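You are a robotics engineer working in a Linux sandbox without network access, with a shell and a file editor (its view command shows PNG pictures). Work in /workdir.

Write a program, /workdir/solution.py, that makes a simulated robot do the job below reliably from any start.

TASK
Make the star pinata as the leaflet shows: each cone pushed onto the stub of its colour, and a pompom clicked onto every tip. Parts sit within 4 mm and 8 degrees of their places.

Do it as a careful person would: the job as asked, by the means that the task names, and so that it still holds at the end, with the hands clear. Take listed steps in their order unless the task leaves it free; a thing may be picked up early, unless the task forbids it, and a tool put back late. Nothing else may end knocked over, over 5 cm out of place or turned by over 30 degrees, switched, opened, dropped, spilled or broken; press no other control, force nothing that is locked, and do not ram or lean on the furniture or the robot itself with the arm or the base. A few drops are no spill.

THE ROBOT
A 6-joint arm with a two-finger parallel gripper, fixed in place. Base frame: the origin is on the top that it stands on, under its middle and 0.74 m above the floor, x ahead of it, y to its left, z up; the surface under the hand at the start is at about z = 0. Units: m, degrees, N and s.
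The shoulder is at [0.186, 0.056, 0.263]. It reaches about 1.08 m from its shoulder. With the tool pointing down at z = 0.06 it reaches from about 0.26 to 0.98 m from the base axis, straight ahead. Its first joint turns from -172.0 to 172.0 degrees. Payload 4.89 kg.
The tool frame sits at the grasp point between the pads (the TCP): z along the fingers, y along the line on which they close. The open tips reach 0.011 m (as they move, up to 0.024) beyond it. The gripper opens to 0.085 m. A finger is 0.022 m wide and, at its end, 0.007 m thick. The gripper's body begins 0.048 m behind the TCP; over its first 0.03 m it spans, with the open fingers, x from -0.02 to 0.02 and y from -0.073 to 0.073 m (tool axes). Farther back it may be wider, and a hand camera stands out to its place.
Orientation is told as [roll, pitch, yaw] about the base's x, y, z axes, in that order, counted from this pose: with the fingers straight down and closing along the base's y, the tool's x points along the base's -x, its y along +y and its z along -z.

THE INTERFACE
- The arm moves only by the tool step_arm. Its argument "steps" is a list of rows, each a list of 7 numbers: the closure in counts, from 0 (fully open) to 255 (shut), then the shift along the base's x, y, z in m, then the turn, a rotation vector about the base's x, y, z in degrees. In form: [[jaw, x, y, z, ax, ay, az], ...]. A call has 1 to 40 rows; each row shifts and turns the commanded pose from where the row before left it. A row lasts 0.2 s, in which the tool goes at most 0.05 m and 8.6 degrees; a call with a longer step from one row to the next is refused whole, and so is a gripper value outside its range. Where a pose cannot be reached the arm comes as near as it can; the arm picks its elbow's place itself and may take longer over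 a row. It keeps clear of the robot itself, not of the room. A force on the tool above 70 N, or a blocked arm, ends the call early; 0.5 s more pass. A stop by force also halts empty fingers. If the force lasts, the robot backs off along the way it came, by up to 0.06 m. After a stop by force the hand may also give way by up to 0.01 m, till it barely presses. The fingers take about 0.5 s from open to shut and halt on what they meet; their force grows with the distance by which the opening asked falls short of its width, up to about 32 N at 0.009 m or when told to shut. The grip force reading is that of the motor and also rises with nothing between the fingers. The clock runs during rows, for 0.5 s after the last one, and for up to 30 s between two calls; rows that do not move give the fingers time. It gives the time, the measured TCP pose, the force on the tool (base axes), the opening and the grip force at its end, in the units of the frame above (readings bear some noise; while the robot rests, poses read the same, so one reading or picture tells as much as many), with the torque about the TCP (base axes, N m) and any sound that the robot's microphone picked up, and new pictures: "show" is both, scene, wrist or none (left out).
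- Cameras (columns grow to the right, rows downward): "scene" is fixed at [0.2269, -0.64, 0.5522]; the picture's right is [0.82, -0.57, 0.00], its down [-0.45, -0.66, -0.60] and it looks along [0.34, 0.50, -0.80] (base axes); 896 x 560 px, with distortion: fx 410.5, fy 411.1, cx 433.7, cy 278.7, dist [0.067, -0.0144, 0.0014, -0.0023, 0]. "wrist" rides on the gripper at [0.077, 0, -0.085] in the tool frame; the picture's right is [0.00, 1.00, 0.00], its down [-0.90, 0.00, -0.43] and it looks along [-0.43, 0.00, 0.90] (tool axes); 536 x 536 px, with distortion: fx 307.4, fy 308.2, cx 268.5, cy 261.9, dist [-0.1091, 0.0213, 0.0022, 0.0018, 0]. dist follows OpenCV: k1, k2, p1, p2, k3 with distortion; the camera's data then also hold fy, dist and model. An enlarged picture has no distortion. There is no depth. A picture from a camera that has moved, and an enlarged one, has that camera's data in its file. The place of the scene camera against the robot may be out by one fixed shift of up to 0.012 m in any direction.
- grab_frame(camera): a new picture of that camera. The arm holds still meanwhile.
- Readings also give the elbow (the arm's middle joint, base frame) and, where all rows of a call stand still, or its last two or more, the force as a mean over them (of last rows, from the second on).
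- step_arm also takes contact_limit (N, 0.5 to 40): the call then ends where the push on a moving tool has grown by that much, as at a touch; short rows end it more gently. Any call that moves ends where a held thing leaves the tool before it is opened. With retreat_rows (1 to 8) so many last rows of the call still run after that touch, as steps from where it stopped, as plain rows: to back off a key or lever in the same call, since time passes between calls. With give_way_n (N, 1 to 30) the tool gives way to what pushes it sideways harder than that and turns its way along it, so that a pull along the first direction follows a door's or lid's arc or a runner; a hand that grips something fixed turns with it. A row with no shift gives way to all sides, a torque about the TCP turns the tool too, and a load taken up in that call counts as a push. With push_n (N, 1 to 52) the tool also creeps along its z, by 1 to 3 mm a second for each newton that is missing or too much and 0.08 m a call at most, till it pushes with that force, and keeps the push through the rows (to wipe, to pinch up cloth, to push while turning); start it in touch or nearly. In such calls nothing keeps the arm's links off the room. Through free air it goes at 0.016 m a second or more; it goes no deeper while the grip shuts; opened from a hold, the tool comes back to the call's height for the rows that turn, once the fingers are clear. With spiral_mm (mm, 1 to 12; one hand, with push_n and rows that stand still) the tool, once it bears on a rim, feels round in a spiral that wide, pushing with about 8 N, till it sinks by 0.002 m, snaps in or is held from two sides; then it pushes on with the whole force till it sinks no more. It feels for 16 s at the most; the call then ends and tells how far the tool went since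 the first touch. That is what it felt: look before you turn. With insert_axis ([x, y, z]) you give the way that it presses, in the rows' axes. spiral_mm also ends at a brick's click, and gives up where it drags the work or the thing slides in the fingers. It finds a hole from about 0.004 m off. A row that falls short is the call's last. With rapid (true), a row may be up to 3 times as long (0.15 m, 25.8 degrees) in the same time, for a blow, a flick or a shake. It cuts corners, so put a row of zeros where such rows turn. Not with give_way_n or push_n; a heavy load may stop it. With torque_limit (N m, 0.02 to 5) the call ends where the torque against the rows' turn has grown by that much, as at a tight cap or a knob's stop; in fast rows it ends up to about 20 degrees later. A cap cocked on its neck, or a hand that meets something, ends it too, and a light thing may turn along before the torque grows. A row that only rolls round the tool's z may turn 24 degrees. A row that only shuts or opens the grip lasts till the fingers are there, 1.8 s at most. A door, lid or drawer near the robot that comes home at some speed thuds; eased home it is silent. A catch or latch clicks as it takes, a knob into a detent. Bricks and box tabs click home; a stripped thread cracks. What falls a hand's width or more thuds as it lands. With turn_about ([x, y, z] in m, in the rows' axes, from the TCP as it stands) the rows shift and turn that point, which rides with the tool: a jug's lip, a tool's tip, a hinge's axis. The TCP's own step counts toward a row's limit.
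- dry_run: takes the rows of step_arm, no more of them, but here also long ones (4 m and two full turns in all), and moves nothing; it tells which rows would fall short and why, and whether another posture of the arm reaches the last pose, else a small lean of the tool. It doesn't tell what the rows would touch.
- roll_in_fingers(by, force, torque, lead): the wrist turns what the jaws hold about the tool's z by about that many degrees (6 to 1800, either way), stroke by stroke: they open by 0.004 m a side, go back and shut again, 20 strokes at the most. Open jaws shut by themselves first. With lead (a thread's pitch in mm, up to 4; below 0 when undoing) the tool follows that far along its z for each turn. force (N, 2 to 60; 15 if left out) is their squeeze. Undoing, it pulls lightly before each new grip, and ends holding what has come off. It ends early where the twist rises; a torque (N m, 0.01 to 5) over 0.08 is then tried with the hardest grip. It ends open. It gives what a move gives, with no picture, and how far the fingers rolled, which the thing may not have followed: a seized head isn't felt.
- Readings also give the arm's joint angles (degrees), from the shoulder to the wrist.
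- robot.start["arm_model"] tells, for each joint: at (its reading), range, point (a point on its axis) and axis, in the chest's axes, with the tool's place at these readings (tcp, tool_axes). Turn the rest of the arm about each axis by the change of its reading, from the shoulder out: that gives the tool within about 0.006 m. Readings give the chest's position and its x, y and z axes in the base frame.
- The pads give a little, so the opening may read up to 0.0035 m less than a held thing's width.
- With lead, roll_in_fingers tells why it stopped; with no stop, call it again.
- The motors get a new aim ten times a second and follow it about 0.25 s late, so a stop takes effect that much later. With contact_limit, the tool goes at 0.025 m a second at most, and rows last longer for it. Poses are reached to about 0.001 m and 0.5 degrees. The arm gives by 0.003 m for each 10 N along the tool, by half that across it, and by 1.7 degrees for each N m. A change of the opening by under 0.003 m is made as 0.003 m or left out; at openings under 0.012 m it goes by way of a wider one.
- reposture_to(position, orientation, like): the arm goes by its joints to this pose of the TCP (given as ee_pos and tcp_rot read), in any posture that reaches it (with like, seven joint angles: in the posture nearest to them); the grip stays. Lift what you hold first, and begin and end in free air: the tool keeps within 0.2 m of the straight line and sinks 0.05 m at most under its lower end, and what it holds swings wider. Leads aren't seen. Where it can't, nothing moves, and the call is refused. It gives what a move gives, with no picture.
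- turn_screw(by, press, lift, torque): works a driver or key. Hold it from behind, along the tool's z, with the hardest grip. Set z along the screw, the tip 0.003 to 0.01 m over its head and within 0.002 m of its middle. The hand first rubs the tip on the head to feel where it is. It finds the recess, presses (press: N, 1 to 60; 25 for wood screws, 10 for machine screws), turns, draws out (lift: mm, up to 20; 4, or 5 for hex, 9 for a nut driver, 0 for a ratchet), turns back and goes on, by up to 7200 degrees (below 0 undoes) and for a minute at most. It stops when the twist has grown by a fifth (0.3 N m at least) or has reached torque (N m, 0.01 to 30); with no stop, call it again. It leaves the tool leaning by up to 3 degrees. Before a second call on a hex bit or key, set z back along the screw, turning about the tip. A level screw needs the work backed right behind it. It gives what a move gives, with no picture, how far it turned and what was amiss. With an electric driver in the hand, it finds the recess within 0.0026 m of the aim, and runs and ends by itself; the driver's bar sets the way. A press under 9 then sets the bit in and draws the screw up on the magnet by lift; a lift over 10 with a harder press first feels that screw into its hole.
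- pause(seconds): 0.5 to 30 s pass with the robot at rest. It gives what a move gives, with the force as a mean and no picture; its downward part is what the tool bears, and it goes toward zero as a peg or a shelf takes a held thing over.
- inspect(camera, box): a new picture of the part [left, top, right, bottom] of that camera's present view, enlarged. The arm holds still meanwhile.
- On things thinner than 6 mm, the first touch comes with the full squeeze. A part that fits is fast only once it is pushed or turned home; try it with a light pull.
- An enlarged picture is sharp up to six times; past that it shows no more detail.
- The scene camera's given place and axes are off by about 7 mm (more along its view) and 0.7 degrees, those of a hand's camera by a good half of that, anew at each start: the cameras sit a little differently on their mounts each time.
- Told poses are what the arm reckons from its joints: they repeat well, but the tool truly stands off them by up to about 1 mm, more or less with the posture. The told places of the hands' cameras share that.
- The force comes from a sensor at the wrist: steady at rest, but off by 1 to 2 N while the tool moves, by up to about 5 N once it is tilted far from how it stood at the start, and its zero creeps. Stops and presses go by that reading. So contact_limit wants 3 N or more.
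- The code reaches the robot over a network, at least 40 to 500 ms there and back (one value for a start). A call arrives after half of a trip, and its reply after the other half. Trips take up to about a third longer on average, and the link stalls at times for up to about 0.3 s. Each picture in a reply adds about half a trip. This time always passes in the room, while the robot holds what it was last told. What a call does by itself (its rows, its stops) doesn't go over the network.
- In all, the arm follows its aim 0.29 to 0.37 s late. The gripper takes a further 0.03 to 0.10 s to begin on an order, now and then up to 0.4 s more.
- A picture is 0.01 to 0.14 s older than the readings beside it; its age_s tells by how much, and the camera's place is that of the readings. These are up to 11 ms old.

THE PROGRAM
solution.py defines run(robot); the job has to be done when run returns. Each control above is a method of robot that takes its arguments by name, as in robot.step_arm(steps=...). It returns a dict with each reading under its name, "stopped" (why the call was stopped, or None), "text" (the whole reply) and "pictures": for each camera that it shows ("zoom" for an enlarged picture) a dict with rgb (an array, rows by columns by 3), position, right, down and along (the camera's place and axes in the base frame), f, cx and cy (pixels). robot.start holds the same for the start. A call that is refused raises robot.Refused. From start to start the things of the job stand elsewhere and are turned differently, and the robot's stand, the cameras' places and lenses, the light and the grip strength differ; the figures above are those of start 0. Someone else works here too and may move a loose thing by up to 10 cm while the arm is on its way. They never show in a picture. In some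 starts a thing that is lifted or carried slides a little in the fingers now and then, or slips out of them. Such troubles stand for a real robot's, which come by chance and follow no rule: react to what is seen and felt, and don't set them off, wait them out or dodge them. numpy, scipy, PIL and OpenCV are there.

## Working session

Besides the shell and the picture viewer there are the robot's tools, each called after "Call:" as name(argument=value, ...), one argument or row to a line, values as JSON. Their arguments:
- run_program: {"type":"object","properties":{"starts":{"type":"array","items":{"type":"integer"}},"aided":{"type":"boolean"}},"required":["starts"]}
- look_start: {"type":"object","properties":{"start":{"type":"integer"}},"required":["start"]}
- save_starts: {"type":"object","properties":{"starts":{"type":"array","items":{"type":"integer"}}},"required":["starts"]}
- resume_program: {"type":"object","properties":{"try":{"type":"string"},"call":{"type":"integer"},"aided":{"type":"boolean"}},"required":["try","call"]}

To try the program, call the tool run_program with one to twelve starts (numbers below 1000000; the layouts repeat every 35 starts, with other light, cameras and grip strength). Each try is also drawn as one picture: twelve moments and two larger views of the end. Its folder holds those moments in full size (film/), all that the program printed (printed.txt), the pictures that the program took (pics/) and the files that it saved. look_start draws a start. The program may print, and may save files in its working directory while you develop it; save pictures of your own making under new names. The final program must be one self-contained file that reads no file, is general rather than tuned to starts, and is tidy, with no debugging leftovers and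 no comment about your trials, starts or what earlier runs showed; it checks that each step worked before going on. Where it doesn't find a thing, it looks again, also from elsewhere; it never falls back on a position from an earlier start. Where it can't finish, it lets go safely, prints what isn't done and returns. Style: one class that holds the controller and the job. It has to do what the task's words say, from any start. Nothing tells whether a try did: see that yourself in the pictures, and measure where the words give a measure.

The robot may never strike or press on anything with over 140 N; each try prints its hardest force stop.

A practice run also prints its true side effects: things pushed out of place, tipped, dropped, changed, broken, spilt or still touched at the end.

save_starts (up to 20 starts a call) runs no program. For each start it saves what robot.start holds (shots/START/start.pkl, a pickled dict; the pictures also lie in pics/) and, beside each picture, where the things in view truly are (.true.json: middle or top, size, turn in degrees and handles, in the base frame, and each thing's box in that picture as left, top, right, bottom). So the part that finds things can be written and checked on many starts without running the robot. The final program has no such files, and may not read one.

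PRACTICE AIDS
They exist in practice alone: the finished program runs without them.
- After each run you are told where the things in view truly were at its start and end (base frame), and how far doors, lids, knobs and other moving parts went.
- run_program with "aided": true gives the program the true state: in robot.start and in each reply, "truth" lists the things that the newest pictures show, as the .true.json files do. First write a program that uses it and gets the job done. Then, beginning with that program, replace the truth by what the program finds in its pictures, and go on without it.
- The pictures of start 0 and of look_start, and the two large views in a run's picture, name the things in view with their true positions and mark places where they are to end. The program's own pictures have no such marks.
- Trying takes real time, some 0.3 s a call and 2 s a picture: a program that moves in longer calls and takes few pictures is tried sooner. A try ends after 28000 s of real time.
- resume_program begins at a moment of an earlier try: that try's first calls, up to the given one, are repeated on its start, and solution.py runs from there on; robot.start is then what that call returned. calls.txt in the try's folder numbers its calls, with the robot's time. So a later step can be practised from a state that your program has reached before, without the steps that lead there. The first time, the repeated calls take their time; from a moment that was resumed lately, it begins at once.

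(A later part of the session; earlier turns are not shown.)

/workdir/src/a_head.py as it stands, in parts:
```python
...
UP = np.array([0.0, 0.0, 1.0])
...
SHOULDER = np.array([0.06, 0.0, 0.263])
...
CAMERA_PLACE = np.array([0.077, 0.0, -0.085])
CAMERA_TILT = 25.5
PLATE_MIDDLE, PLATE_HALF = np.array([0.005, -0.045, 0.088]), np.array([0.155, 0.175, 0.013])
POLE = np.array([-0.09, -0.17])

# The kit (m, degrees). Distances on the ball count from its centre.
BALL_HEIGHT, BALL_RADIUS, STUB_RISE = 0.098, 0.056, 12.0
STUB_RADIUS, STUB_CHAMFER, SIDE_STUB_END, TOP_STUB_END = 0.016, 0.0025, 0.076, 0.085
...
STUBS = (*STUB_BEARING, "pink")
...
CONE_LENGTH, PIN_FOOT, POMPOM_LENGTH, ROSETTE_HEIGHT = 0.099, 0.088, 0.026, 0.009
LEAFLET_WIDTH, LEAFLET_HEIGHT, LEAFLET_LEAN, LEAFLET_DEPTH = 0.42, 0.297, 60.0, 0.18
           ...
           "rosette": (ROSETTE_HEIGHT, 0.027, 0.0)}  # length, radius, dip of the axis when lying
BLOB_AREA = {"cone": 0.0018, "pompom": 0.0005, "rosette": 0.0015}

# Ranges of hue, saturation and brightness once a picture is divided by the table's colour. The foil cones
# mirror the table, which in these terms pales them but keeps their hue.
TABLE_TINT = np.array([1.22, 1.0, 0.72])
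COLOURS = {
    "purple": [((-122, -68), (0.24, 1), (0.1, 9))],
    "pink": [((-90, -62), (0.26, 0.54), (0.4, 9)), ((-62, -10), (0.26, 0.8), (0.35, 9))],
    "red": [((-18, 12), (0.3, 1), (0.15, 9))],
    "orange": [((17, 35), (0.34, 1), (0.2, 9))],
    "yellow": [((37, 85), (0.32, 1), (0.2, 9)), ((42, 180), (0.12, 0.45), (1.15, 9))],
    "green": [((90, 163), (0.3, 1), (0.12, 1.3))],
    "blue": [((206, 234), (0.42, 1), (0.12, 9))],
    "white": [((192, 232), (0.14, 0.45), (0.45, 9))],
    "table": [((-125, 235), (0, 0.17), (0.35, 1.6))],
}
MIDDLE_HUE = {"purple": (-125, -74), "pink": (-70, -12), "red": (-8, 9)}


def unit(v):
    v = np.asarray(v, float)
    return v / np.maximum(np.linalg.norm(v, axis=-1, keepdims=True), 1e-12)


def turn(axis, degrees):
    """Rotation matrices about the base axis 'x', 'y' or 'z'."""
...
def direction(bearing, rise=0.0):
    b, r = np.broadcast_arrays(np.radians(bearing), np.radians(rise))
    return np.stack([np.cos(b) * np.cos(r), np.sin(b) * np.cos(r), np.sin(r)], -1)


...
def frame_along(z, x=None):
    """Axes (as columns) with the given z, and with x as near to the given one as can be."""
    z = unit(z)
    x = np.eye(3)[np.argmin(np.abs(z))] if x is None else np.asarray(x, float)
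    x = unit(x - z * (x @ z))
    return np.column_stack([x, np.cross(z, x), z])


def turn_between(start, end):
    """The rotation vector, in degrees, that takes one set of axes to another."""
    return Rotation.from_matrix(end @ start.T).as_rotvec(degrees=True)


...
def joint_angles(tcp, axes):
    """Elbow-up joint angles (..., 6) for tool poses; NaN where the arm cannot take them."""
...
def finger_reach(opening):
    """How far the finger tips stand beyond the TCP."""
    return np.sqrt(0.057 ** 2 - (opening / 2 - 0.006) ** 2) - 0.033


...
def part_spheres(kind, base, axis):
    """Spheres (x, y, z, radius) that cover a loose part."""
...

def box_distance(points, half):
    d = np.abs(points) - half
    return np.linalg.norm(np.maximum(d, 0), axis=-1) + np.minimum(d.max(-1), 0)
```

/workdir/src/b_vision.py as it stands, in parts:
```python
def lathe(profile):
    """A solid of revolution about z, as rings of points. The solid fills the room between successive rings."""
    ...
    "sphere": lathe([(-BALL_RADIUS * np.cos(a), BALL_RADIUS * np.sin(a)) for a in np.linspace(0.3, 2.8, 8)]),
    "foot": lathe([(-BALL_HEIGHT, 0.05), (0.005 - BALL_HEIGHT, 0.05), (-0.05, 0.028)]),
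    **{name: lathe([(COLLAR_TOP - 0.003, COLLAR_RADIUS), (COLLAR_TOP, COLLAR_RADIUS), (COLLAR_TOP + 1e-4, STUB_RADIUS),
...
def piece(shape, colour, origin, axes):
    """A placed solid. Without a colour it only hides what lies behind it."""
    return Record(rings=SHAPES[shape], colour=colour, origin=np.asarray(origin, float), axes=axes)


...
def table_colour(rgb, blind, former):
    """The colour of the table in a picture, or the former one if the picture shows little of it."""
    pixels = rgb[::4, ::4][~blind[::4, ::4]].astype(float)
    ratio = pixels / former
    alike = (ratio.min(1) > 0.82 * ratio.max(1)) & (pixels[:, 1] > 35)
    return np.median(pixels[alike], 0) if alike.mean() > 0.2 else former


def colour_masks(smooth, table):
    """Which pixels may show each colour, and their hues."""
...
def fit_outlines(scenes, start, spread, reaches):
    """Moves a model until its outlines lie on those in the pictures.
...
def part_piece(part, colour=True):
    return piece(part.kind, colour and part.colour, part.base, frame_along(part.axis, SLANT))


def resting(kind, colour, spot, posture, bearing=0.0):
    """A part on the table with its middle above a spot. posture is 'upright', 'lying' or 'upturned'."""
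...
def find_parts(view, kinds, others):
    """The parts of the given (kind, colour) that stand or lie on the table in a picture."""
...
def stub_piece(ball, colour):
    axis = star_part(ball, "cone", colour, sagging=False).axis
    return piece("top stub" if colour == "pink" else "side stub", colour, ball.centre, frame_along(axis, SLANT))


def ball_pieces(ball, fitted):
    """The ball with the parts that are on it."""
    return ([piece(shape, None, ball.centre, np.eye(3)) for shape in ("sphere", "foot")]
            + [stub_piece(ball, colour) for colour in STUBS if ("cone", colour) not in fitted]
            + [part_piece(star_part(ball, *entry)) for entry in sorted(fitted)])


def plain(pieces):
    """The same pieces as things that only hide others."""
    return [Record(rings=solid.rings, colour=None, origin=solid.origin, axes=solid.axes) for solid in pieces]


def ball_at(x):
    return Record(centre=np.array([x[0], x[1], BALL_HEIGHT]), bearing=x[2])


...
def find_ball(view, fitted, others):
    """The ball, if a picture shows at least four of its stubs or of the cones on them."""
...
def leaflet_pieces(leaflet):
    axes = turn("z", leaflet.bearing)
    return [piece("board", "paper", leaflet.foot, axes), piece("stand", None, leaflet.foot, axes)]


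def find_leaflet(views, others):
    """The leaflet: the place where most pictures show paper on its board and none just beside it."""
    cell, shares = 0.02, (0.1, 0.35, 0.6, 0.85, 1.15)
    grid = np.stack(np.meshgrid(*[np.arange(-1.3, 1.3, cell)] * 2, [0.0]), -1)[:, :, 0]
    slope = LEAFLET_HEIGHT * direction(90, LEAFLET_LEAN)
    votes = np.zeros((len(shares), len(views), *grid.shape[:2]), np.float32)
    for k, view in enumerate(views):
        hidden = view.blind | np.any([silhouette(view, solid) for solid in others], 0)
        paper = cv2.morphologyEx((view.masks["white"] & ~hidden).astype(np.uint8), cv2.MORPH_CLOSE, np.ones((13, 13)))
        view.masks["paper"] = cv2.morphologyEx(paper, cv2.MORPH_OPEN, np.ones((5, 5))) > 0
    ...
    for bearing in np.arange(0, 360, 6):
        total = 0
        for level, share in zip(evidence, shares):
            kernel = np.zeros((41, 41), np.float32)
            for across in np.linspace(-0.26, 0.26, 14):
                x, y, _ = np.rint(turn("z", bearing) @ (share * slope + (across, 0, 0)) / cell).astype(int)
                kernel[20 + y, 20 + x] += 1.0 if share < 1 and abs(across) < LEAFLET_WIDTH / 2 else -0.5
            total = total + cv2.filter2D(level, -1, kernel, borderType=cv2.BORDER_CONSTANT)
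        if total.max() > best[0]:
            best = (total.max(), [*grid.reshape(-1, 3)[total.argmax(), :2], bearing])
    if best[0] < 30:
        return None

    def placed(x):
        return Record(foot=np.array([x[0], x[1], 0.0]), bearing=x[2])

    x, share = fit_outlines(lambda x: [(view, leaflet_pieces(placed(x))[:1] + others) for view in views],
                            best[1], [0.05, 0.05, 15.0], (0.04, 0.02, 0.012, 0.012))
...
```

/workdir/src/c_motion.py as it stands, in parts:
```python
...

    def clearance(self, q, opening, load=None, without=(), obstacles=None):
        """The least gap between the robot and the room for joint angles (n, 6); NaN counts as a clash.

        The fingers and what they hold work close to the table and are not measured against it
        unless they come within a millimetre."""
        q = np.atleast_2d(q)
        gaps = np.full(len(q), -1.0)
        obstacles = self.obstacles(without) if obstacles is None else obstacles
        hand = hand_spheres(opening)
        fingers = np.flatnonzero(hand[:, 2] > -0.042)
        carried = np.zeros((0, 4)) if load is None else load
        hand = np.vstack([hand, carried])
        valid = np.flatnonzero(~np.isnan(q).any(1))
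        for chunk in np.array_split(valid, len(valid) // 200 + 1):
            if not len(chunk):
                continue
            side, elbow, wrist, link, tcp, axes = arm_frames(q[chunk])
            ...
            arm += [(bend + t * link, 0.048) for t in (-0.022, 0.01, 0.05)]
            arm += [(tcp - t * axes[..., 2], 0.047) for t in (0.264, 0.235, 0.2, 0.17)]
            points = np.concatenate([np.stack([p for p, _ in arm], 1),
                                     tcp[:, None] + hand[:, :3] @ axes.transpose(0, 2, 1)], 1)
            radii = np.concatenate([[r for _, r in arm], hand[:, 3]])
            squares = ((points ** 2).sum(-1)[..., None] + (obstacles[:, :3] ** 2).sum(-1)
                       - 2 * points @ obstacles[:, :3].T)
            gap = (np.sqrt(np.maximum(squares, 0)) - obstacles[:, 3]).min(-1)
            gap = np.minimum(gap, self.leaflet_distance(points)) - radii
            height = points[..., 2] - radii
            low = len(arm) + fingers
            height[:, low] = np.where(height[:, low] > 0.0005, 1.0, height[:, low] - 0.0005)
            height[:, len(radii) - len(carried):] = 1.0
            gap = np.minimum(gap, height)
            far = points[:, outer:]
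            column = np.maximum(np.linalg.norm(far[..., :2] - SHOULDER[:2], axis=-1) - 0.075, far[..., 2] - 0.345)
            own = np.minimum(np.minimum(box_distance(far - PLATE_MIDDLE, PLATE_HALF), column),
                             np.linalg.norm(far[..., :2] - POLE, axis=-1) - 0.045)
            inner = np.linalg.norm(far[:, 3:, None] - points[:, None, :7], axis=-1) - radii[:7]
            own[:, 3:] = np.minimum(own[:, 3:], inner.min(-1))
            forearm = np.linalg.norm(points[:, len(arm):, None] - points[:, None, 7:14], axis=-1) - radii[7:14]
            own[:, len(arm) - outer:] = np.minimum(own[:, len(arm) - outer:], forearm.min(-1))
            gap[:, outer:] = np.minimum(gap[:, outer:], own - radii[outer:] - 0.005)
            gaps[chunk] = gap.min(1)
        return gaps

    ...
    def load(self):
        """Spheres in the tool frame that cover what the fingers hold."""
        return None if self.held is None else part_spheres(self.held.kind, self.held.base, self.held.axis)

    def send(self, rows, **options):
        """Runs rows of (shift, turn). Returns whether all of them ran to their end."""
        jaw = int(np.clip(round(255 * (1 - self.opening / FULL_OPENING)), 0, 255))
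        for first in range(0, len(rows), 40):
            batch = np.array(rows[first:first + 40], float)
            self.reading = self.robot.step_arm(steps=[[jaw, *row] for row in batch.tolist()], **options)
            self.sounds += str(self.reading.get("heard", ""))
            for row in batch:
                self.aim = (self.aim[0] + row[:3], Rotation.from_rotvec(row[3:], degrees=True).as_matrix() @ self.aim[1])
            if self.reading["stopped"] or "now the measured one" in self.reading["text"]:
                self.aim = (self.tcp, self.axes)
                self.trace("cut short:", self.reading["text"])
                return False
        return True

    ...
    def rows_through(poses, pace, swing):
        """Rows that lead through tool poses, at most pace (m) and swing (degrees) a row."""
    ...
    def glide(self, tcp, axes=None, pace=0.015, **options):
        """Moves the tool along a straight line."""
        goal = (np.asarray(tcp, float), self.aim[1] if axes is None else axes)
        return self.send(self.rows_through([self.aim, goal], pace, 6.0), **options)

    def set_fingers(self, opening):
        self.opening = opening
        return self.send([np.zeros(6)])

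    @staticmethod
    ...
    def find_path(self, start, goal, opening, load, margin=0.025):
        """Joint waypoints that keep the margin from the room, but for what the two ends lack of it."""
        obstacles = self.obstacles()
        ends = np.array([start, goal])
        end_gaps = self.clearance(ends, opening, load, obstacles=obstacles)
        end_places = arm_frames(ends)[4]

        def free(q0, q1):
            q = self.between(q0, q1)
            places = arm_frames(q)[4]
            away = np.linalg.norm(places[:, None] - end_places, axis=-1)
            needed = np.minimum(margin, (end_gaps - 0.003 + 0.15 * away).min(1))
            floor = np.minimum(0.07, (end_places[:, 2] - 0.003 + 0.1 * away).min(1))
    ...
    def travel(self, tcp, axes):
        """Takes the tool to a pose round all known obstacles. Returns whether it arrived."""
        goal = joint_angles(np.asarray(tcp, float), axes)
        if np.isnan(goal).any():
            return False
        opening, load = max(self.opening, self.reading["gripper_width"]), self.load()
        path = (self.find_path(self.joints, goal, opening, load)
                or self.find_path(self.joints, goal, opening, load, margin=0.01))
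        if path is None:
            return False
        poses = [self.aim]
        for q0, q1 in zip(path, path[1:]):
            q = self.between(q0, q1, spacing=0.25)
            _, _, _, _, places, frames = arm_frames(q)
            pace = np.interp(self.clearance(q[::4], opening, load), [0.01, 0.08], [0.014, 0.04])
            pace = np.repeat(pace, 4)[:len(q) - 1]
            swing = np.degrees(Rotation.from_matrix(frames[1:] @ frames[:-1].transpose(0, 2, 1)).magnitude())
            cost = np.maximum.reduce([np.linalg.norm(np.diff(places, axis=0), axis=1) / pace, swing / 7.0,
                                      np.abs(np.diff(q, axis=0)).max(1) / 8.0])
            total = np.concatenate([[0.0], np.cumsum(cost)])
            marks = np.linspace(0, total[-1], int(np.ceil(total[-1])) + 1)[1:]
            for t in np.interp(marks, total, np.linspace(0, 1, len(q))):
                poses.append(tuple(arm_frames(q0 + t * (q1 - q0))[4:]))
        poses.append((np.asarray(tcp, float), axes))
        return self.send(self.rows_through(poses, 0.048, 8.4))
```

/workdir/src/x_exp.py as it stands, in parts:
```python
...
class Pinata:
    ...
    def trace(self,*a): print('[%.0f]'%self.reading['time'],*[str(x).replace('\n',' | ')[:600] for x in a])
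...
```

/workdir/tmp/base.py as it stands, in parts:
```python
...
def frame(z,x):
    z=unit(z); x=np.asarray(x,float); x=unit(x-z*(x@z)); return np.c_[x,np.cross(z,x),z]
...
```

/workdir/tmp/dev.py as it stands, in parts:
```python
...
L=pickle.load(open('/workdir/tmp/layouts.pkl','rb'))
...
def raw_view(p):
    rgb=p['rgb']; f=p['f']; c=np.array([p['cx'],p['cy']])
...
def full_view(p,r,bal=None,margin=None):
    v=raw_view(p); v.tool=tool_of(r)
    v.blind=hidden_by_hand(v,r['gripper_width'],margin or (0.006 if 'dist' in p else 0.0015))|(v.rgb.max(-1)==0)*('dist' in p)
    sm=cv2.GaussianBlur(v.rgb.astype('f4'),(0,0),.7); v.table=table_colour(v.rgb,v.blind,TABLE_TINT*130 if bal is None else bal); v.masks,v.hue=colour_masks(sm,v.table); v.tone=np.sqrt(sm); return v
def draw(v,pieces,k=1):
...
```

View /workdir/start0/pics/000_scene.png

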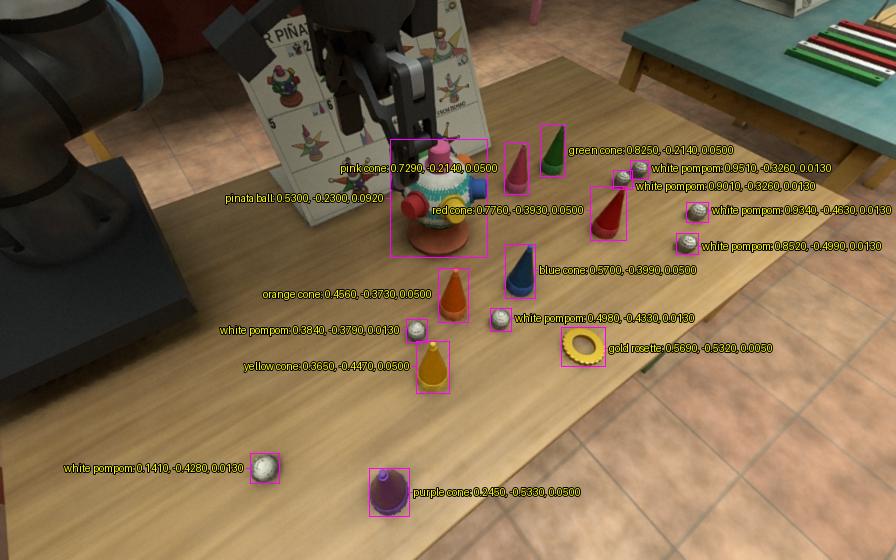

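View /workdir/tmp/a.png

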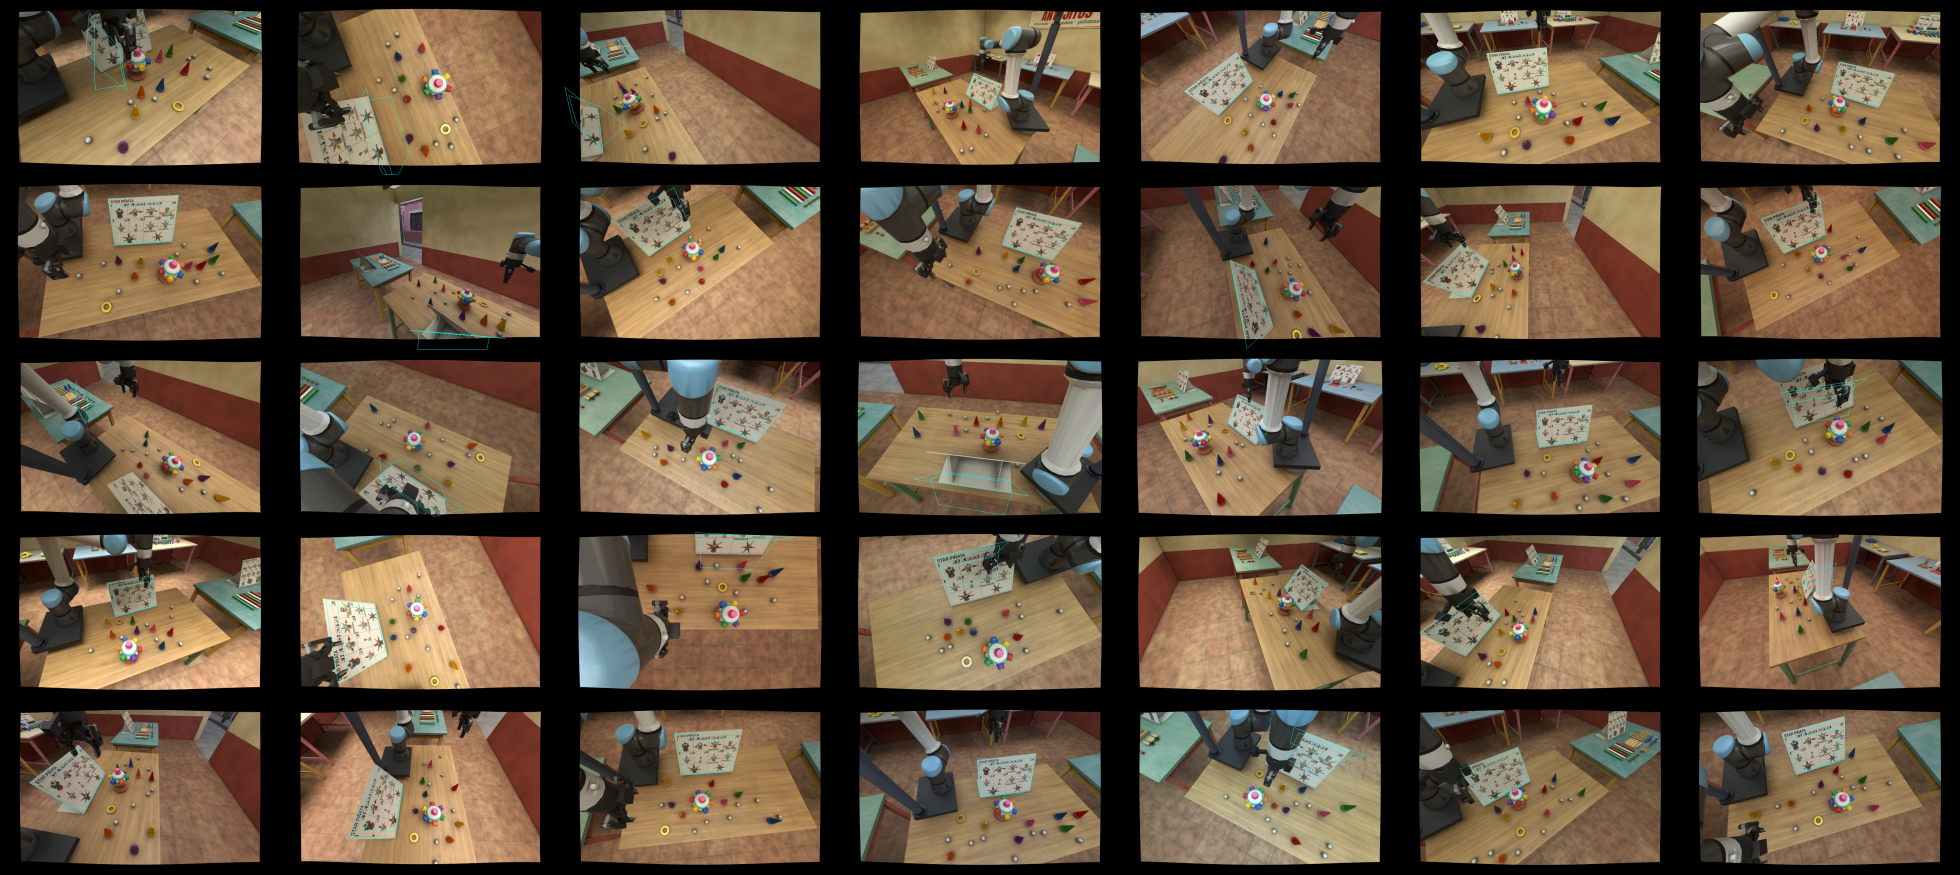

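```bash
cd /workdir; cat >> src/b_vision.py <<'EOF'


def remounted(view, mount):
    """A view from a camera that sits off its told place by mount: a shift and a turn in the tool frame."""
    tool = view.tool[1]
    twist = Rotation.from_rotvec(tool @ mount[3:], degrees=True).as_matrix()
    return Record(**{**vars(view), "eye": view.told[0] + tool @ mount[:3], "axes": twist @ view.told[1]})


def fit_mount(views, ball, others):
    """The camera's mount and the ball's place that make pictures of the ball from several sides agree."""
    def scenes(x):
        pieces = ball_pieces(ball_at(x), set()) + others
        return [(remounted(view, x[3:]), pieces) for view in views]

    x, share = fit_outlines(scenes, [*ball.centre[:2], ball.bearing] + 6 * [0.0],
                            [0.02, 0.02, 10.0] + 3 * [0.004] + 3 * [0.5], (0.012, 0.006, 0.003, 0.002, 0.0015))
    return x[3:], ball_at(x), share
EOF
sed -i 's/v=raw_view(p); v.tool=tool_of(r)/v=raw_view(p); v.tool=tool_of(r); v.told=(v.eye,v.axes)/' tmp/dev.py
cat > tmp/t.py <<'EOF'
exec(open('tmp/dev.py').read()); exec(open('src/a_head.py').read()); exec(open('src/b_vision.py').read())
PL=[piece('plate',None,PLATE_MIDDLE,np.eye(3))]; ims=[]
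K=[('cone',c) for c in STUBS]+[('rosette','yellow'),('pompom','white')]
for st in(17,30,8,15):
  p,r,_=pickle.load(open(f'runs/016_start{st}/over.pkl','rb')); o=full_view(p,r); b=find_ball(o,set(),PL); t=L[st][0]
  V=[full_view(*pickle.load(open(fn,'rb'))[:2],bal=o.table) for fn in sorted(glob.glob(f'runs/016_start{st}/cal*.pkl'))]
  t0=time.time(); m,b2,sh=fit_mount(V,b,[]); print(st,len(V),(m[:3]*1000).round(1),m[3:].round(2),'ball err',(1000*(b2.centre-t['centre'])[:2]).round(1),round((b2.bearing-t['yaw']+180)%360-180,1),round(sh,2),'%.1fs'%(time.time()-t0))
  for k in range(len(V)):
    mk,_,_=fit_mount(V[:k]+V[k+1:],b,[]); print('      ',(mk[:3]*1000).round(1),mk[3:].round(2))
  for mm in(np.zeros(6),m):
    F=find_parts(remounted(o,mm),K,plain(ball_pieces(b2,set()))); E=np.array([min([f.spot-q['centre'][:2] for q in L[st][1:]],key=np.linalg.norm) for f in F])*1000; print('   parts',len(F),E.mean(0).round(1),E.std(0).round(1))
  ims.append(np.hstack([cv2.resize(draw(remounted(v,m),ball_pieces(b2,set())),(380,380)) for v in (V*2)[:5]]))
cv2.imwrite('tmp/a.png',np.vstack(ims[:3]))
EOF
python tmp/t.py
```

```text
17 5 [ 4.8 -1.1 -1.9] [ 0.21 -0.44 -0.93] ball err [-0.9  1.2] 0.6 0.84 0.6s
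       [ 2.5  0.1 -2.5] [ 0.32 -0.14 -0.54]
       [ 5.  -2.  -1.9] [ 0.13 -0.49 -1.07]
       [ 5.2 -0.8 -1.9] [ 0.32 -0.5  -1.18]
       [ 5.7 -1.3 -1.6] [ 0.11 -0.59 -0.76]
       [ 2.2  0.9 -2.6] [ 0.4   0.   -0.52]
   parts 5 [-2.3  1. ] [0.8 0.9]
   parts 5 [0.8 3. ] [2.8 2.4]
30 5 [-2.7  0.   0.7] [ 0.01 -0.46 -0.34] ball err [-0.2  0.8] 0.1 0.85 0.6s
       [-2.4  0.9  0.8] [ 0.11 -0.52 -0.31]
       [-2.4 -0.6  0.7] [-0.07 -0.51 -0.44]
       [-3.   0.4  0.6] [ 0.06 -0.41 -0.32]
       [-2.5 -0.1  0.7] [-0.15 -0.5   0.11]
       [-3.   1.2  0.6] [ 0.26 -0.41 -0.57]
   parts 11 [ 0.4 -5.8] [2.9 1.8]
   parts 10 [-0.  1.] [2.7 1.5]
8 5 [-0.9  4.6 -3.6] [-0.12 -0.15 -0.19] ball err [0.1 0.7] -0.2 0.84 0.6s
       [-1.2  4.3 -3.6] [-0.15 -0.1  -0.18]
       [-1.2  4.6 -3.7] [-0.13 -0.13 -0.18]
       [-0.7  4.7 -3.5] [-0.1  -0.19 -0.19]
       [-1.   4.5 -3.8] [-0.16 -0.14 -0.15]
       [-1.6  4.2 -3.8] [-0.16 -0.04 -0.3 ]
   parts 13 [ 6.3 -3.9] [2. 1.]
   parts 12 [-0.3 -0.1] [2.2 1. ]
15 5 [-0.7  1.8 -2.6] [ 0.05 -0.23  0.12] ball err [-0.1  0. ] -0.5 0.85 0.6s
       [-0.6  1.3 -2.4] [-0.01 -0.25  0.03]
       [-0.6  2.6 -2.5] [ 0.12 -0.25  0.28]
       [-0.6  1.9 -2.6] [ 0.05 -0.25  0.17]
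       [-0.8  1.8 -2.7] [ 0.08 -0.22  0.02]
       [-0.7  1.2 -2.6] [-0.04 -0.24  0.05]
   parts 6 [ 2.2 -4.7] [1.7 2. ]
   parts 5 [ 0.6 -1.7] [0.6 2.5]
```

View /workdir/tmp/a.png

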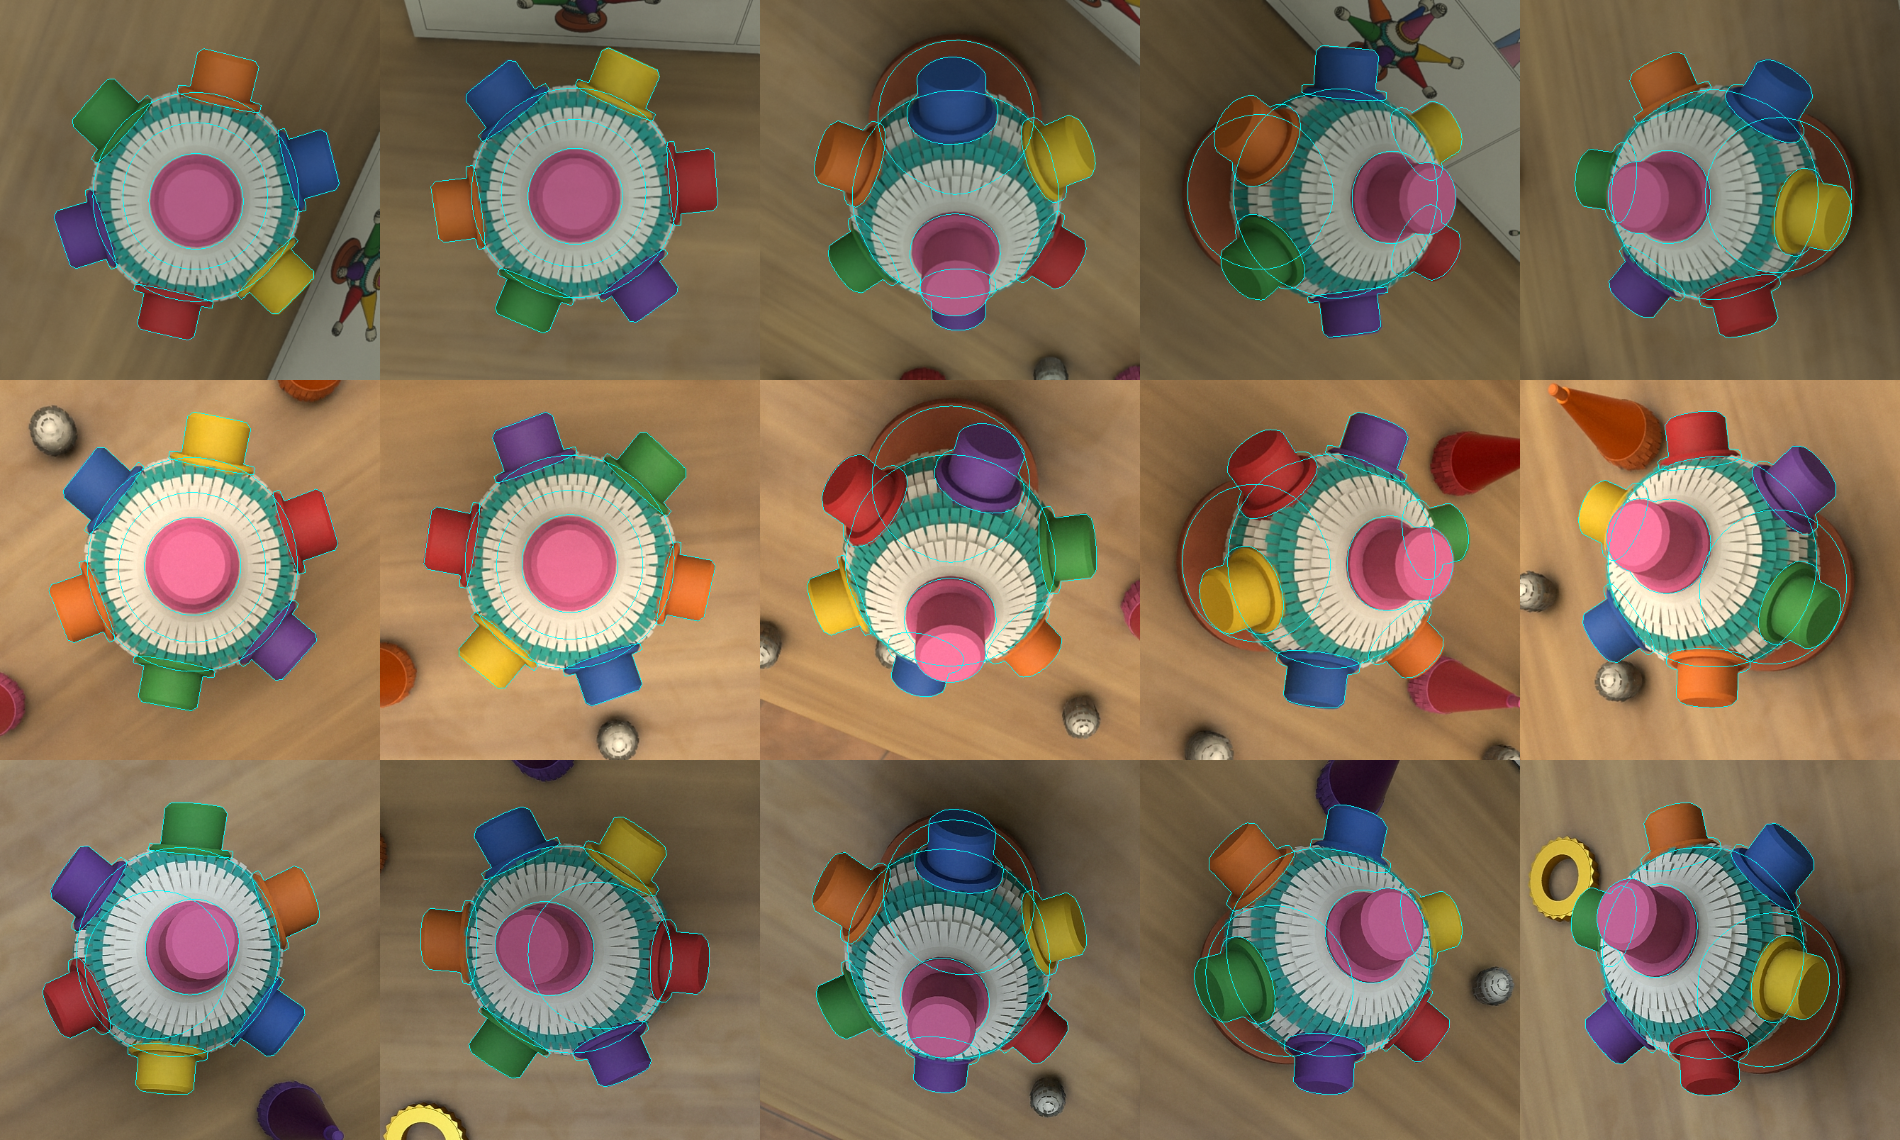

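```bash
cd /workdir; python - <<'EOF'
import re
s=open('src/a_head.py').read()
s=s.replace('''BLOB_AREA = {"cone": 0.0018, "pompom": 0.0005, "rosette": 0.0015}
''','''BLOB_AREA = {"cone": 0.0018, "pompom": 0.0005, "rosette": 0.0015}

# The leaflet's steps. Within a step the order is free.
STEPS = [[("cone", "purple"), ("cone", "green"), ("cone", "red")],
         [("cone", "orange"), ("cone", "blue"), ("cone", "yellow")],
         [("rosette", "pink")], [("cone", "pink")], [("pompom", "pink")],
         [("pompom", "green"), ("pompom", "purple"), ("pompom", "red")],
         [("pompom", "yellow"), ("pompom", "blue"), ("pompom", "orange")]]

# For each kind: the opening on the way in, the opening asked (the cones crack in a hard grip), the part's width,
# how far the finger tips pass its axis, and the angles between fingers and axis, the best first.
GRIPS = {"cone": Record(open=0.058, shut=0.0365, width=0.041, bite=0.0105, leans=(58, 50, 62, 72, 84)),
         "pompom": Record(open=0.04, shut=0.019, width=0.0235, bite=0.006, leans=(42, 52, 61, 75, 90)),
         "rosette": Record(open=0.072, shut=0.044, width=0.0536, bite=0.004, leans=(0, 12, 24)),
         "ball": Record(open=0.05, shut=0.0, width=0.032, bite=0.016, leans=(0, 15, 30))}

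# The ball slides before a side pompom clicks, so these are tapped home against its inertia with the back of the
# shut fingers. The arm lags: told to go out by the stroke and straight back, it turns round after the swing.
TAP_STROKE, TAP_SWING = 0.1, 0.072
FINGER_BACKS = [Record(base=np.array([0, -s * 0.007, 0.014]), axis=np.array([0.0, s, 0.0])) for s in (1, -1)]
FINGER_TIPS = Record(base=np.array([0, 0, 0.024]), axis=-UP)
''')
s=s.replace('''def turn_between(''','''def level_frame(z):
    """Axes with the given z and a level x."""
    x = np.cross(UP, z)
    return frame_along(z, x if np.linalg.norm(x) > 0.1 else (0, 1, 0))


def across(v, axis):
    """The part of a vector that is square to an axis."""
    return v - (v @ axis) * axis


def turn_between(''')
s=s.replace('''def box_distance(''','''def holding(kind, lean):
    """How a part lies in the tool frame when the fingers lean by so much from its axis and stop short of its base."""
    grip, axis = GRIPS[kind], direction(0, lean - 90)
    height = 0.002 - grip.bite * axis[2] + 0.011 * axis[0]
    return Record(kind=kind, lean=lean, axis=axis, base=(finger_reach(grip.width) - grip.bite) * UP - height * axis)


def poses_for(held, base, axis):
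    """Tool poses all round an axis that bring something in the tool frame to a place."""
    axes = level_frame(axis) @ turn("z", np.arange(0, 360, 10)) @ level_frame(held.axis).T
    return base - axes @ held.base, axes


def in_sight(points, radius, spheres):
    """Which balls round points of the tool frame the wrist camera sees past the spheres."""
    lines, middles = points - CAMERA_PLACE, spheres[:, :3] - CAMERA_PLACE
    lengths = np.linalg.norm(lines, axis=1, keepdims=True)
    ahead = np.clip(unit(lines) @ middles.T, 0, lengths)
    gaps = np.linalg.norm(middles - ahead[..., None] * unit(lines)[:, None], axis=-1) - spheres[:, 3]
    free = (gaps > radius * ahead / lengths) | (ahead < 0.015)
    local = lines @ turn("y", -CAMERA_TILT)
    return free.all(1) & (np.abs(local[:, :2]).max(1) + radius < 0.8 * local[:, 2])


def box_distance(''')
open('src/a_head.py','w').write(s)

s=open('src/b_vision.py').read()
s=s.replace('lathe([(-BALL_HEIGHT, 0.05), (0.005 - BALL_HEIGHT, 0.05), (-0.05, 0.028)])','lathe([(-BALL_HEIGHT, 0.053), (0.006 - BALL_HEIGHT, 0.053), (-0.05, 0.028)])')
s=s.replace('''def find_leaflet(views, others):
    """The leaflet: the place where most pictures show paper on its board and none just beside it."""''','''def find_leaflet(views, ball, others):
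    """The leaflet: the place, facing the ball, where most pictures show paper on its board and none beside it."""''')
s=s.replace('''        if total.max() > best[0]:
''','''        total *= (grid - ball.centre) @ direction(bearing + 90) > 0.04
        if total.max() > best[0]:
''')
s+='''

def displaced(solid, pivot, x):
    """A piece shifted by x[:3] and turned about a pivot by x[3:]."""
    twist = Rotation.from_rotvec(x[3:], degrees=True).as_matrix()
    return Record(rings=solid.rings, colour=solid.colour, origin=pivot + x[:3] + twist @ (solid.origin - pivot),
                  axes=twist @ solid.axes)


def fit_piece(views, solid, pivot, others, spread, reaches):
    """A piece moved to where the pictures show it, and how well it agrees with them.

    spread tells how far it may be off: across its axis, along it (m) and in tilt (degrees)."""
    def placed(x):
        return displaced(solid, pivot, np.concatenate([solid.axes @ x[:3], solid.axes[:, :2] @ x[3:]]))

    x, share = fit_outlines(lambda x: [(view, [placed(x)] + others) for view in views], np.zeros(5),
                            np.repeat(spread, (2, 1, 2)), reaches)
    return placed(x), share


def kit_spheres(ball, fitted, loose, skip=None):
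    """Spheres (x, y, z, radius) that cover the kit, but for what stands on the stub to skip."""
    found = [[(0.0, 0.0, -1.0, 0.0)]] + [part_spheres(part.kind, part.base, part.axis) for part in loose]
    if ball is not None:
        foot = ball.centre + 0.04 * direction(np.arange(0, 360, 30)) - (BALL_HEIGHT - 0.006) * UP
        found += [[(*ball.centre, 0.058), (*(ball.centre - 0.07 * UP), 0.036)], np.column_stack([foot, [0.016] * 12])]
        for stub in STUBS:
            if stub != skip and ("cone", stub) not in fitted:
                end, axis = stub_end(ball, stub)
                found.append([(*(end - 0.011 * axis), 0.019)])
        for part in (star_part(ball, kind, stub) for kind, stub in fitted if stub != skip):
            found.append(part_spheres(part.kind, part.base, part.axis))
    return np.vstack(found)


def stub_end(ball, stub):
    axis = star_part(ball, "cone", stub, sagging=False).axis
    return ball.centre + (TOP_STUB_END if stub == "pink" else SIDE_STUB_END) * axis, axis


def seat_of(ball, kind, stub):
    """What a part goes onto: its piece, its end and axis, how deep the part slides on and how wide it is."""
    if kind == "pompom":
        cone = star_part(ball, "cone", stub)
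        return Record(piece=part_piece(cone), length=CONE_LENGTH, end=cone.base + CONE_LENGTH * cone.axis,
                      axis=cone.axis, depth=CONE_LENGTH - PIN_FOOT, radius=0.007)
    end, axis = stub_end(ball, stub)
    return Record(piece=stub_piece(ball, stub), length=(end - ball.centre) @ axis, end=end, axis=axis,
                  depth=(end - star_part(ball, kind, stub, sagging=False).base) @ axis, radius=STUB_RADIUS)


def leaflet_distance(leaflet, points):
    """Distance to the wedge that holds the leaflet and its stand. Until it is found it may stand anywhere."""
    if leaflet is None:
        return np.maximum(points[..., 2] - 0.26, 0.36 - np.linalg.norm(points[..., :2] - SHOULDER[:2], axis=-1))
    x, y, z = np.moveaxis((points - leaflet.foot) @ turn("z", leaflet.bearing), -1, 0)
    _, c, s = direction(90, LEAFLET_LEAN)
    faces = np.array([np.abs(x) - LEAFLET_WIDTH / 2, z * c - y * s,
                      np.maximum(y * c + z * s - LEAFLET_HEIGHT, y - LEAFLET_DEPTH)])
    return np.linalg.norm(np.maximum(faces, 0), axis=0) + np.minimum(faces.max(0), 0) - 0.008
'''
open('src/b_vision.py','w').write(s)

s=open('src/c_motion.py').read()
i=s.index('    def clearance'); s=s[i:]
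head='''

class Setback(Exception):
    """A step did not work out; it can be tried again."""


class Pinata:
    """The controller and the job."""

    def __init__(self, robot):
        self.robot, self.reading = robot, robot.start
        self.aim, self.opening = (self.tcp, self.axes), self.reading["gripper_width"]
        self.lens, self.start_tool = robot.start["pictures"]["wrist"], self.aim
        self.mount, self.table = np.zeros(6), 130 * TABLE_TINT
        self.ball = self.leaflet = self.held = None
        self.loose, self.fitted, self.clicked = [], set(), set()
        self.overshoot, self.setbacks, self.sounds = 0.006, 0, ""
        self.random = np.random.default_rng(0)

    # ------------------------------------------------------------------ the room

    def obstacles(self, skip=None, without=None):
        return kit_spheres(self.ball, self.fitted, [part for part in self.loose if part is not without], skip)

'''
s=s.replace('''    def clearance(self, q, opening, load=None, without=(), obstacles=None):
        """The least gap between the robot and the room for joint angles (n, 6); NaN counts as a clash.

        The fingers and what they hold work close to the table and are not measured against it
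        unless they come within a millimetre."""''','''    def clearance(self, q, opening, obstacles, load=None):
        """The least gap between the robot and the room for joint angles (n, 6); NaN counts as a clash.

        The fingers have to work close to things: they get an allowance, and count as clear of the table
        unless they all but touch it."""''')
s=s.replace('''        obstacles = self.obstacles(without) if obstacles is None else obstacles
''','')
s=s.replace('''            gap = np.minimum(gap, self.leaflet_distance(points)) - radii
            height = points[..., 2] - radii
            low = len(arm) + fingers
''','''            low = len(arm) + fingers
            gap[:, low] += 0.008
            gap = np.minimum(gap, leaflet_distance(self.leaflet, points)) - radii
            height = points[..., 2] - radii
''')
a=s.index('            far = points[:, outer:]'); b=s.index('            gaps[chunk]')
s=s[:a]+'''            pole = np.linalg.norm(points[..., :2] - POLE, axis=-1) - 0.045 - radii
            gap = np.minimum(gap, pole + 0.005)
            far = points[:, outer:]
            column = np.maximum(np.linalg.norm(far[..., :2] - SHOULDER[:2], axis=-1) - 0.087, far[..., 2] - 0.345)
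            pedestal = np.maximum(np.linalg.norm(far[..., :2], axis=-1) - 0.125, far[..., 2] - 0.08)
            own = np.minimum.reduce([box_distance(far - PLATE_MIDDLE, PLATE_HALF), column, pedestal])
            inner = np.linalg.norm(far[:, 3:, None] - points[:, None, :7], axis=-1) - radii[:7] - 0.007
            own[:, 3:] = np.minimum(own[:, 3:], inner.min(-1))
            forearm = np.linalg.norm(points[:, len(arm):, None] - points[:, None, 7:14], axis=-1) - radii[7:14]
            own[:, len(arm) - outer:] = np.minimum(own[:, len(arm) - outer:], forearm.min(-1))
            gap[:, outer:] = np.minimum(gap[:, outer:], own - radii[outer:])
'''+s[b:]
s=s.replace('''            if self.reading["stopped"] or "now the measured one" in self.reading["text"]:
                self.aim = (self.tcp, self.axes)
                self.trace("cut short:", self.reading["text"])
''','''            if self.reading["stopped"] or any(words in self.reading["text"] for words in CUT_SHORT):
                self.aim = (self.tcp, self.axes)
''')
s=s.replace('self.clearance(ends, opening, load, obstacles=obstacles)','self.clearance(ends, opening, obstacles, load)')
s=re.sub(r'opening, load, obstacles=obstacles\)','opening, obstacles, load)',s)
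s=s.replace('self.clearance(q[::4], opening, load), [0.01','self.clearance(q[::4], opening, self.obstacles(), load), [0.01')
s=s.replace('''        """Takes the tool to a pose round all known obstacles. Returns whether it arrived."""
        goal = joint_angles(np.asarray(tcp, float), axes)
        if np.isnan(goal).any():
            return False
''','''        """Takes the tool to a pose round all known obstacles."""
        goal = joint_angles(tcp, axes)
        if np.isnan(goal).any():
            raise Setback("a pose is out of reach")
''')
s=s.replace('''        if path is None:
            return False
        poses = [self.aim]
''','''        if path is None:
            raise Setback("there is no free way for the arm")
        self.aim = (self.tcp, self.axes)
        poses = [self.aim]
''')
s=s.replace('''        poses.append((np.asarray(tcp, float), axes))
        return self.send(self.rows_through(poses, 0.048, 8.4))
''','''        if not self.send(self.rows_through(poses + [(tcp, axes)], 0.048, 8.4)):
            raise Setback("the arm was stopped on its way")
''')
s=s.replace('''    def set_fingers(self, opening):
        self.opening = opening
        return self.send([np.zeros(6)])
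''','''    def settle(self, tcp, axes):
        """Moves along a straight line, then takes out what the joints' friction leaves of the way."""
        arrived = self.glide(tcp, axes)
        for _ in range(4):
            if not arrived or np.linalg.norm(tcp - self.tcp) < 0.0004:
                break
            arrived = self.glide(self.aim[0] + 0.8 * (tcp - self.tcp))
        if not arrived:
            raise Setback("the hand was stopped on its way in")

    def set_fingers(self, opening):
        self.opening = opening
        self.send([np.zeros(6)])

    def rest(self):
        """Lets the arm come to rest. Returns the force on the tool."""
        self.reading = self.robot.pause(seconds=0.5)
        self.sounds += str(self.reading.get("heard", ""))
        return np.array(self.reading["wrist_force"], float)
''')
open('src/c_motion.py','w').write(head+s)
s=open('src/a_head.py').read()
s=s.replace('''POLE = np.array([-0.09, -0.17])
''','''POLE = np.array([-0.09, -0.17])
CUT_SHORT = ("out of reach", "now the measured one")  # words of a reply whose rows did not all run
''')
open('src/a_head.py','w').write(s)
EOF
cat > src/d_plan.py <<'EOF'
    # ------------------------------------------------------------------ choosing poses

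    def ways(self, held, base, axis, moves, obstacles):
        """Tool poses that bring something in the tool frame to a place, with their least clearance over some moves.

        A move is a shift along the axis, a shift back along the fingers, and the opening."""
        tcp, axes = poses_for(held, base, axis)
        gaps = np.ones(len(tcp))
        for out, back, opening in moves:
            open_ways = gaps > 0
            q = joint_angles(tcp + out * axis - back * axes[..., 2], axes)[open_ways]
            gaps[open_ways] = np.minimum(gaps[open_ways], self.clearance(q, opening, obstacles))
        return Record(tcp=tcp, axes=axes, gaps=gaps)

    def ways_to_pick(self, held, part):
        grip = GRIPS[part.kind]
        moves = [(0, 0, grip.width)] + [(0, back, grip.open) for back in (0, 0.03, 0.06)]
        return self.ways(held, part.base, part.axis, moves, self.obstacles(without=part))

    def ways_to_fit(self, held, stub, ball, fitted, loose):
        grip, seat = GRIPS[held.kind], seat_of(ball, held.kind, stub)
        moves = [(-seat.depth, back, grip.open) for back in (0, 0.04)] + [(out, 0, grip.width) for out in (0.005, 0.03)]
        return self.ways(held, seat.end, seat.axis, moves, kit_spheres(ball, fitted, loose, skip=stub))

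    def ways_to_click(self, stub, top, axis, obstacles):
        """Tool poses in which the shut fingers touch the top of a pompom, with room to press or tap it."""
        if stub == "pink":
            return self.ways(FINGER_TIPS, top, axis, [(out, 0, 0.0) for out in (-0.005, 0.03)], obstacles)
        moves = [(out, 0, 0.0) for out in (TAP_SWING, 0.03, -0.03)]
        sides = [self.ways(back, top, axis, moves, obstacles) for back in FINGER_BACKS]
        return Record(**{key: np.concatenate([vars(side)[key] for side in sides]) for key in ("tcp", "axes", "gaps")})

    def best_way(self, ways, least=0.006):
        """The pose with room to spare, an upright hand and little travel; after setbacks, not always the same."""
        if ways.gaps.max() < least:
            raise Setback("there is no room for the hand")
        q = np.nan_to_num(joint_angles(ways.tcp, ways.axes))
        merit = (np.minimum(ways.gaps, 0.035) - 0.02 * ways.axes[:, 2, 2] - 1e-5 * np.abs(q - self.joints).sum(1)
                 + self.random.normal(0, 0.002 * min(self.setbacks, 3), len(q)))
        best = np.argmax(np.where(ways.gaps >= least, merit, -np.inf))
        return ways.tcp[best], ways.axes[best]

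    def steps_left(self):
        """The leaflet's steps, each without what is done."""
        left = [[(kind, stub) for kind, stub in step
                 if (kind, stub) not in self.fitted or (kind == "pompom" and stub not in self.clicked)] for step in STEPS]
        return [step for step in left if step]

    def room_round(self, ball, enough):
        """The least clearance that the hand would have in the work that is left, were the ball at this place."""
        whole = {entry for step in STEPS for entry in step}
        least = enough
        for kind, stub in [entry for step in self.steps_left() for entry in step][::-1]:
            fitted = {entry for entry in whole if kind == "pompom" or entry[0] == kind and entry[1] != "pink"}
            if kind == "pompom":
                pompom = star_part(ball, kind, stub)
                least = min(least, self.ways_to_click(stub, pompom.base + POMPOM_LENGTH * pompom.axis, pompom.axis,
                                                      kit_spheres(ball, fitted, [], skip=stub)).gaps.max())
            room = -1.0
            for lean in GRIPS[kind].leans[:3]:
                if room < least and least > 0:
                    room = max(room, self.ways_to_fit(holding(kind, lean), stub, ball, fitted, []).gaps.max())
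            least = min(least, room)
            if least <= 0:
                break
        return least

EOF
cat > tmp/fake.py <<'EOF'
exec(open('tmp/dev.py').read())
exec(''.join(open(f'src/{n}.py').read() for n in('a_head','b_vision','c_motion','d_plan')))
def fake(st,LF):
    s=Pinata(Record(start=pickle.load(open(f'shots/{st}/start.pkl','rb')))); t=L[st][0]; s.ball=ball_at([*t['centre'][:2],t['yaw']]); s.leaflet=LF and Record(**LF[st])
    s.loose=[resting(q['name'].split()[1],{'gold':'yellow'}.get(q['name'].split()[0],q['name'].split()[0]),q['centre'],'upright') for q in L[st][1:]]; return s
EOF
cat > tmp/t.py <<'EOF'
exec(open('tmp/fake.py').read())
PL=[piece('plate',None,PLATE_MIDDLE,np.eye(3))]; LF={}; ims=[]
for st in range(35):
    d=pickle.load(open(f'shots/{st}/start.pkl','rb')); p=d['pictures']['scene']; v=raw_view(p); v.blind=v.rgb.max(-1)==0
    sm=cv2.GaussianBlur(v.rgb.astype('f4'),(0,0),.7); v.masks,v.hue=colour_masks(sm,table_colour(v.rgb,v.blind,TABLE_TINT*130)); v.tone=np.sqrt(sm); t=L[st][0]
    v.blind|=cv2.morphologyEx((sm.max(-1)<60).astype('u1'),cv2.MORPH_OPEN,np.ones((7,7)))>0
    b=ball_at([*t['centre'][:2],t['yaw']]); O=PL+plain(ball_pieces(b,set())); l=find_leaflet([v,full_view(d['pictures']['wrist'],d)],b,O); LF[st]=l and vars(l)
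    ims.append(cv2.resize(draw(v,leaflet_pieces(l) if l else [],1),(224,140),interpolation=cv2.INTER_AREA)); 
    if l: print(st,'%d,%d,%d(%.2f)'%(*(1000*((t['centre']-l.foot)@turn('z',l.bearing))[:2]),l.bearing,l.share),end='; ')
pickle.dump(LF,open('tmp/leaflets.pkl','wb')); cv2.imwrite('tmp/a.png',np.vstack([np.hstack(ims[k:k+7]) for k in range(0,35,7)]))
EOF
python tmp/t.py
```

```text
0 -150,-139,49(0.07); 1 142,-382,85(0.74); 3 -96,-341,150(0.13); 4 91,-232,86(0.55); 5 69,-235,-1(0.29); 6 -108,-182,-10(0.30); 7 113,-250,351(0.66); 8 -265,-251,45(0.12); 9 73,-227,3(0.34); 10 158,-171,-3(0.30); 11 -54,-199,90(0.60); 12 -4,-357,0(0.62); 13 68,-187,0(0.35); 14 1627,349,267(0.14); 15 119,-227,88(0.30); 16 -68,-297,0(0.48); 17 -91,-239,44(0.23); 18 -27,-339,136(0.27); 19 116,-265,340(0.13); 20 -17,-164,0(0.28); 21 -192,-381,360(0.32); 22 39,-308,90(0.41); 24 -23,-343,85(0.46); 25 204,-186,135(0.43); 26 69,-308,-5(0.73); 27 -141,-294,107(0.15); 28 48,-183,361(0.38); 29 -43,-270,88(0.60); 30 -38,-259,352(0.22); 31 -65,-161,351(0.23); 32 -158,-307,-1(0.30); 33 26,-124,0(0.48); 34 18,-338,1(0.30); 
```

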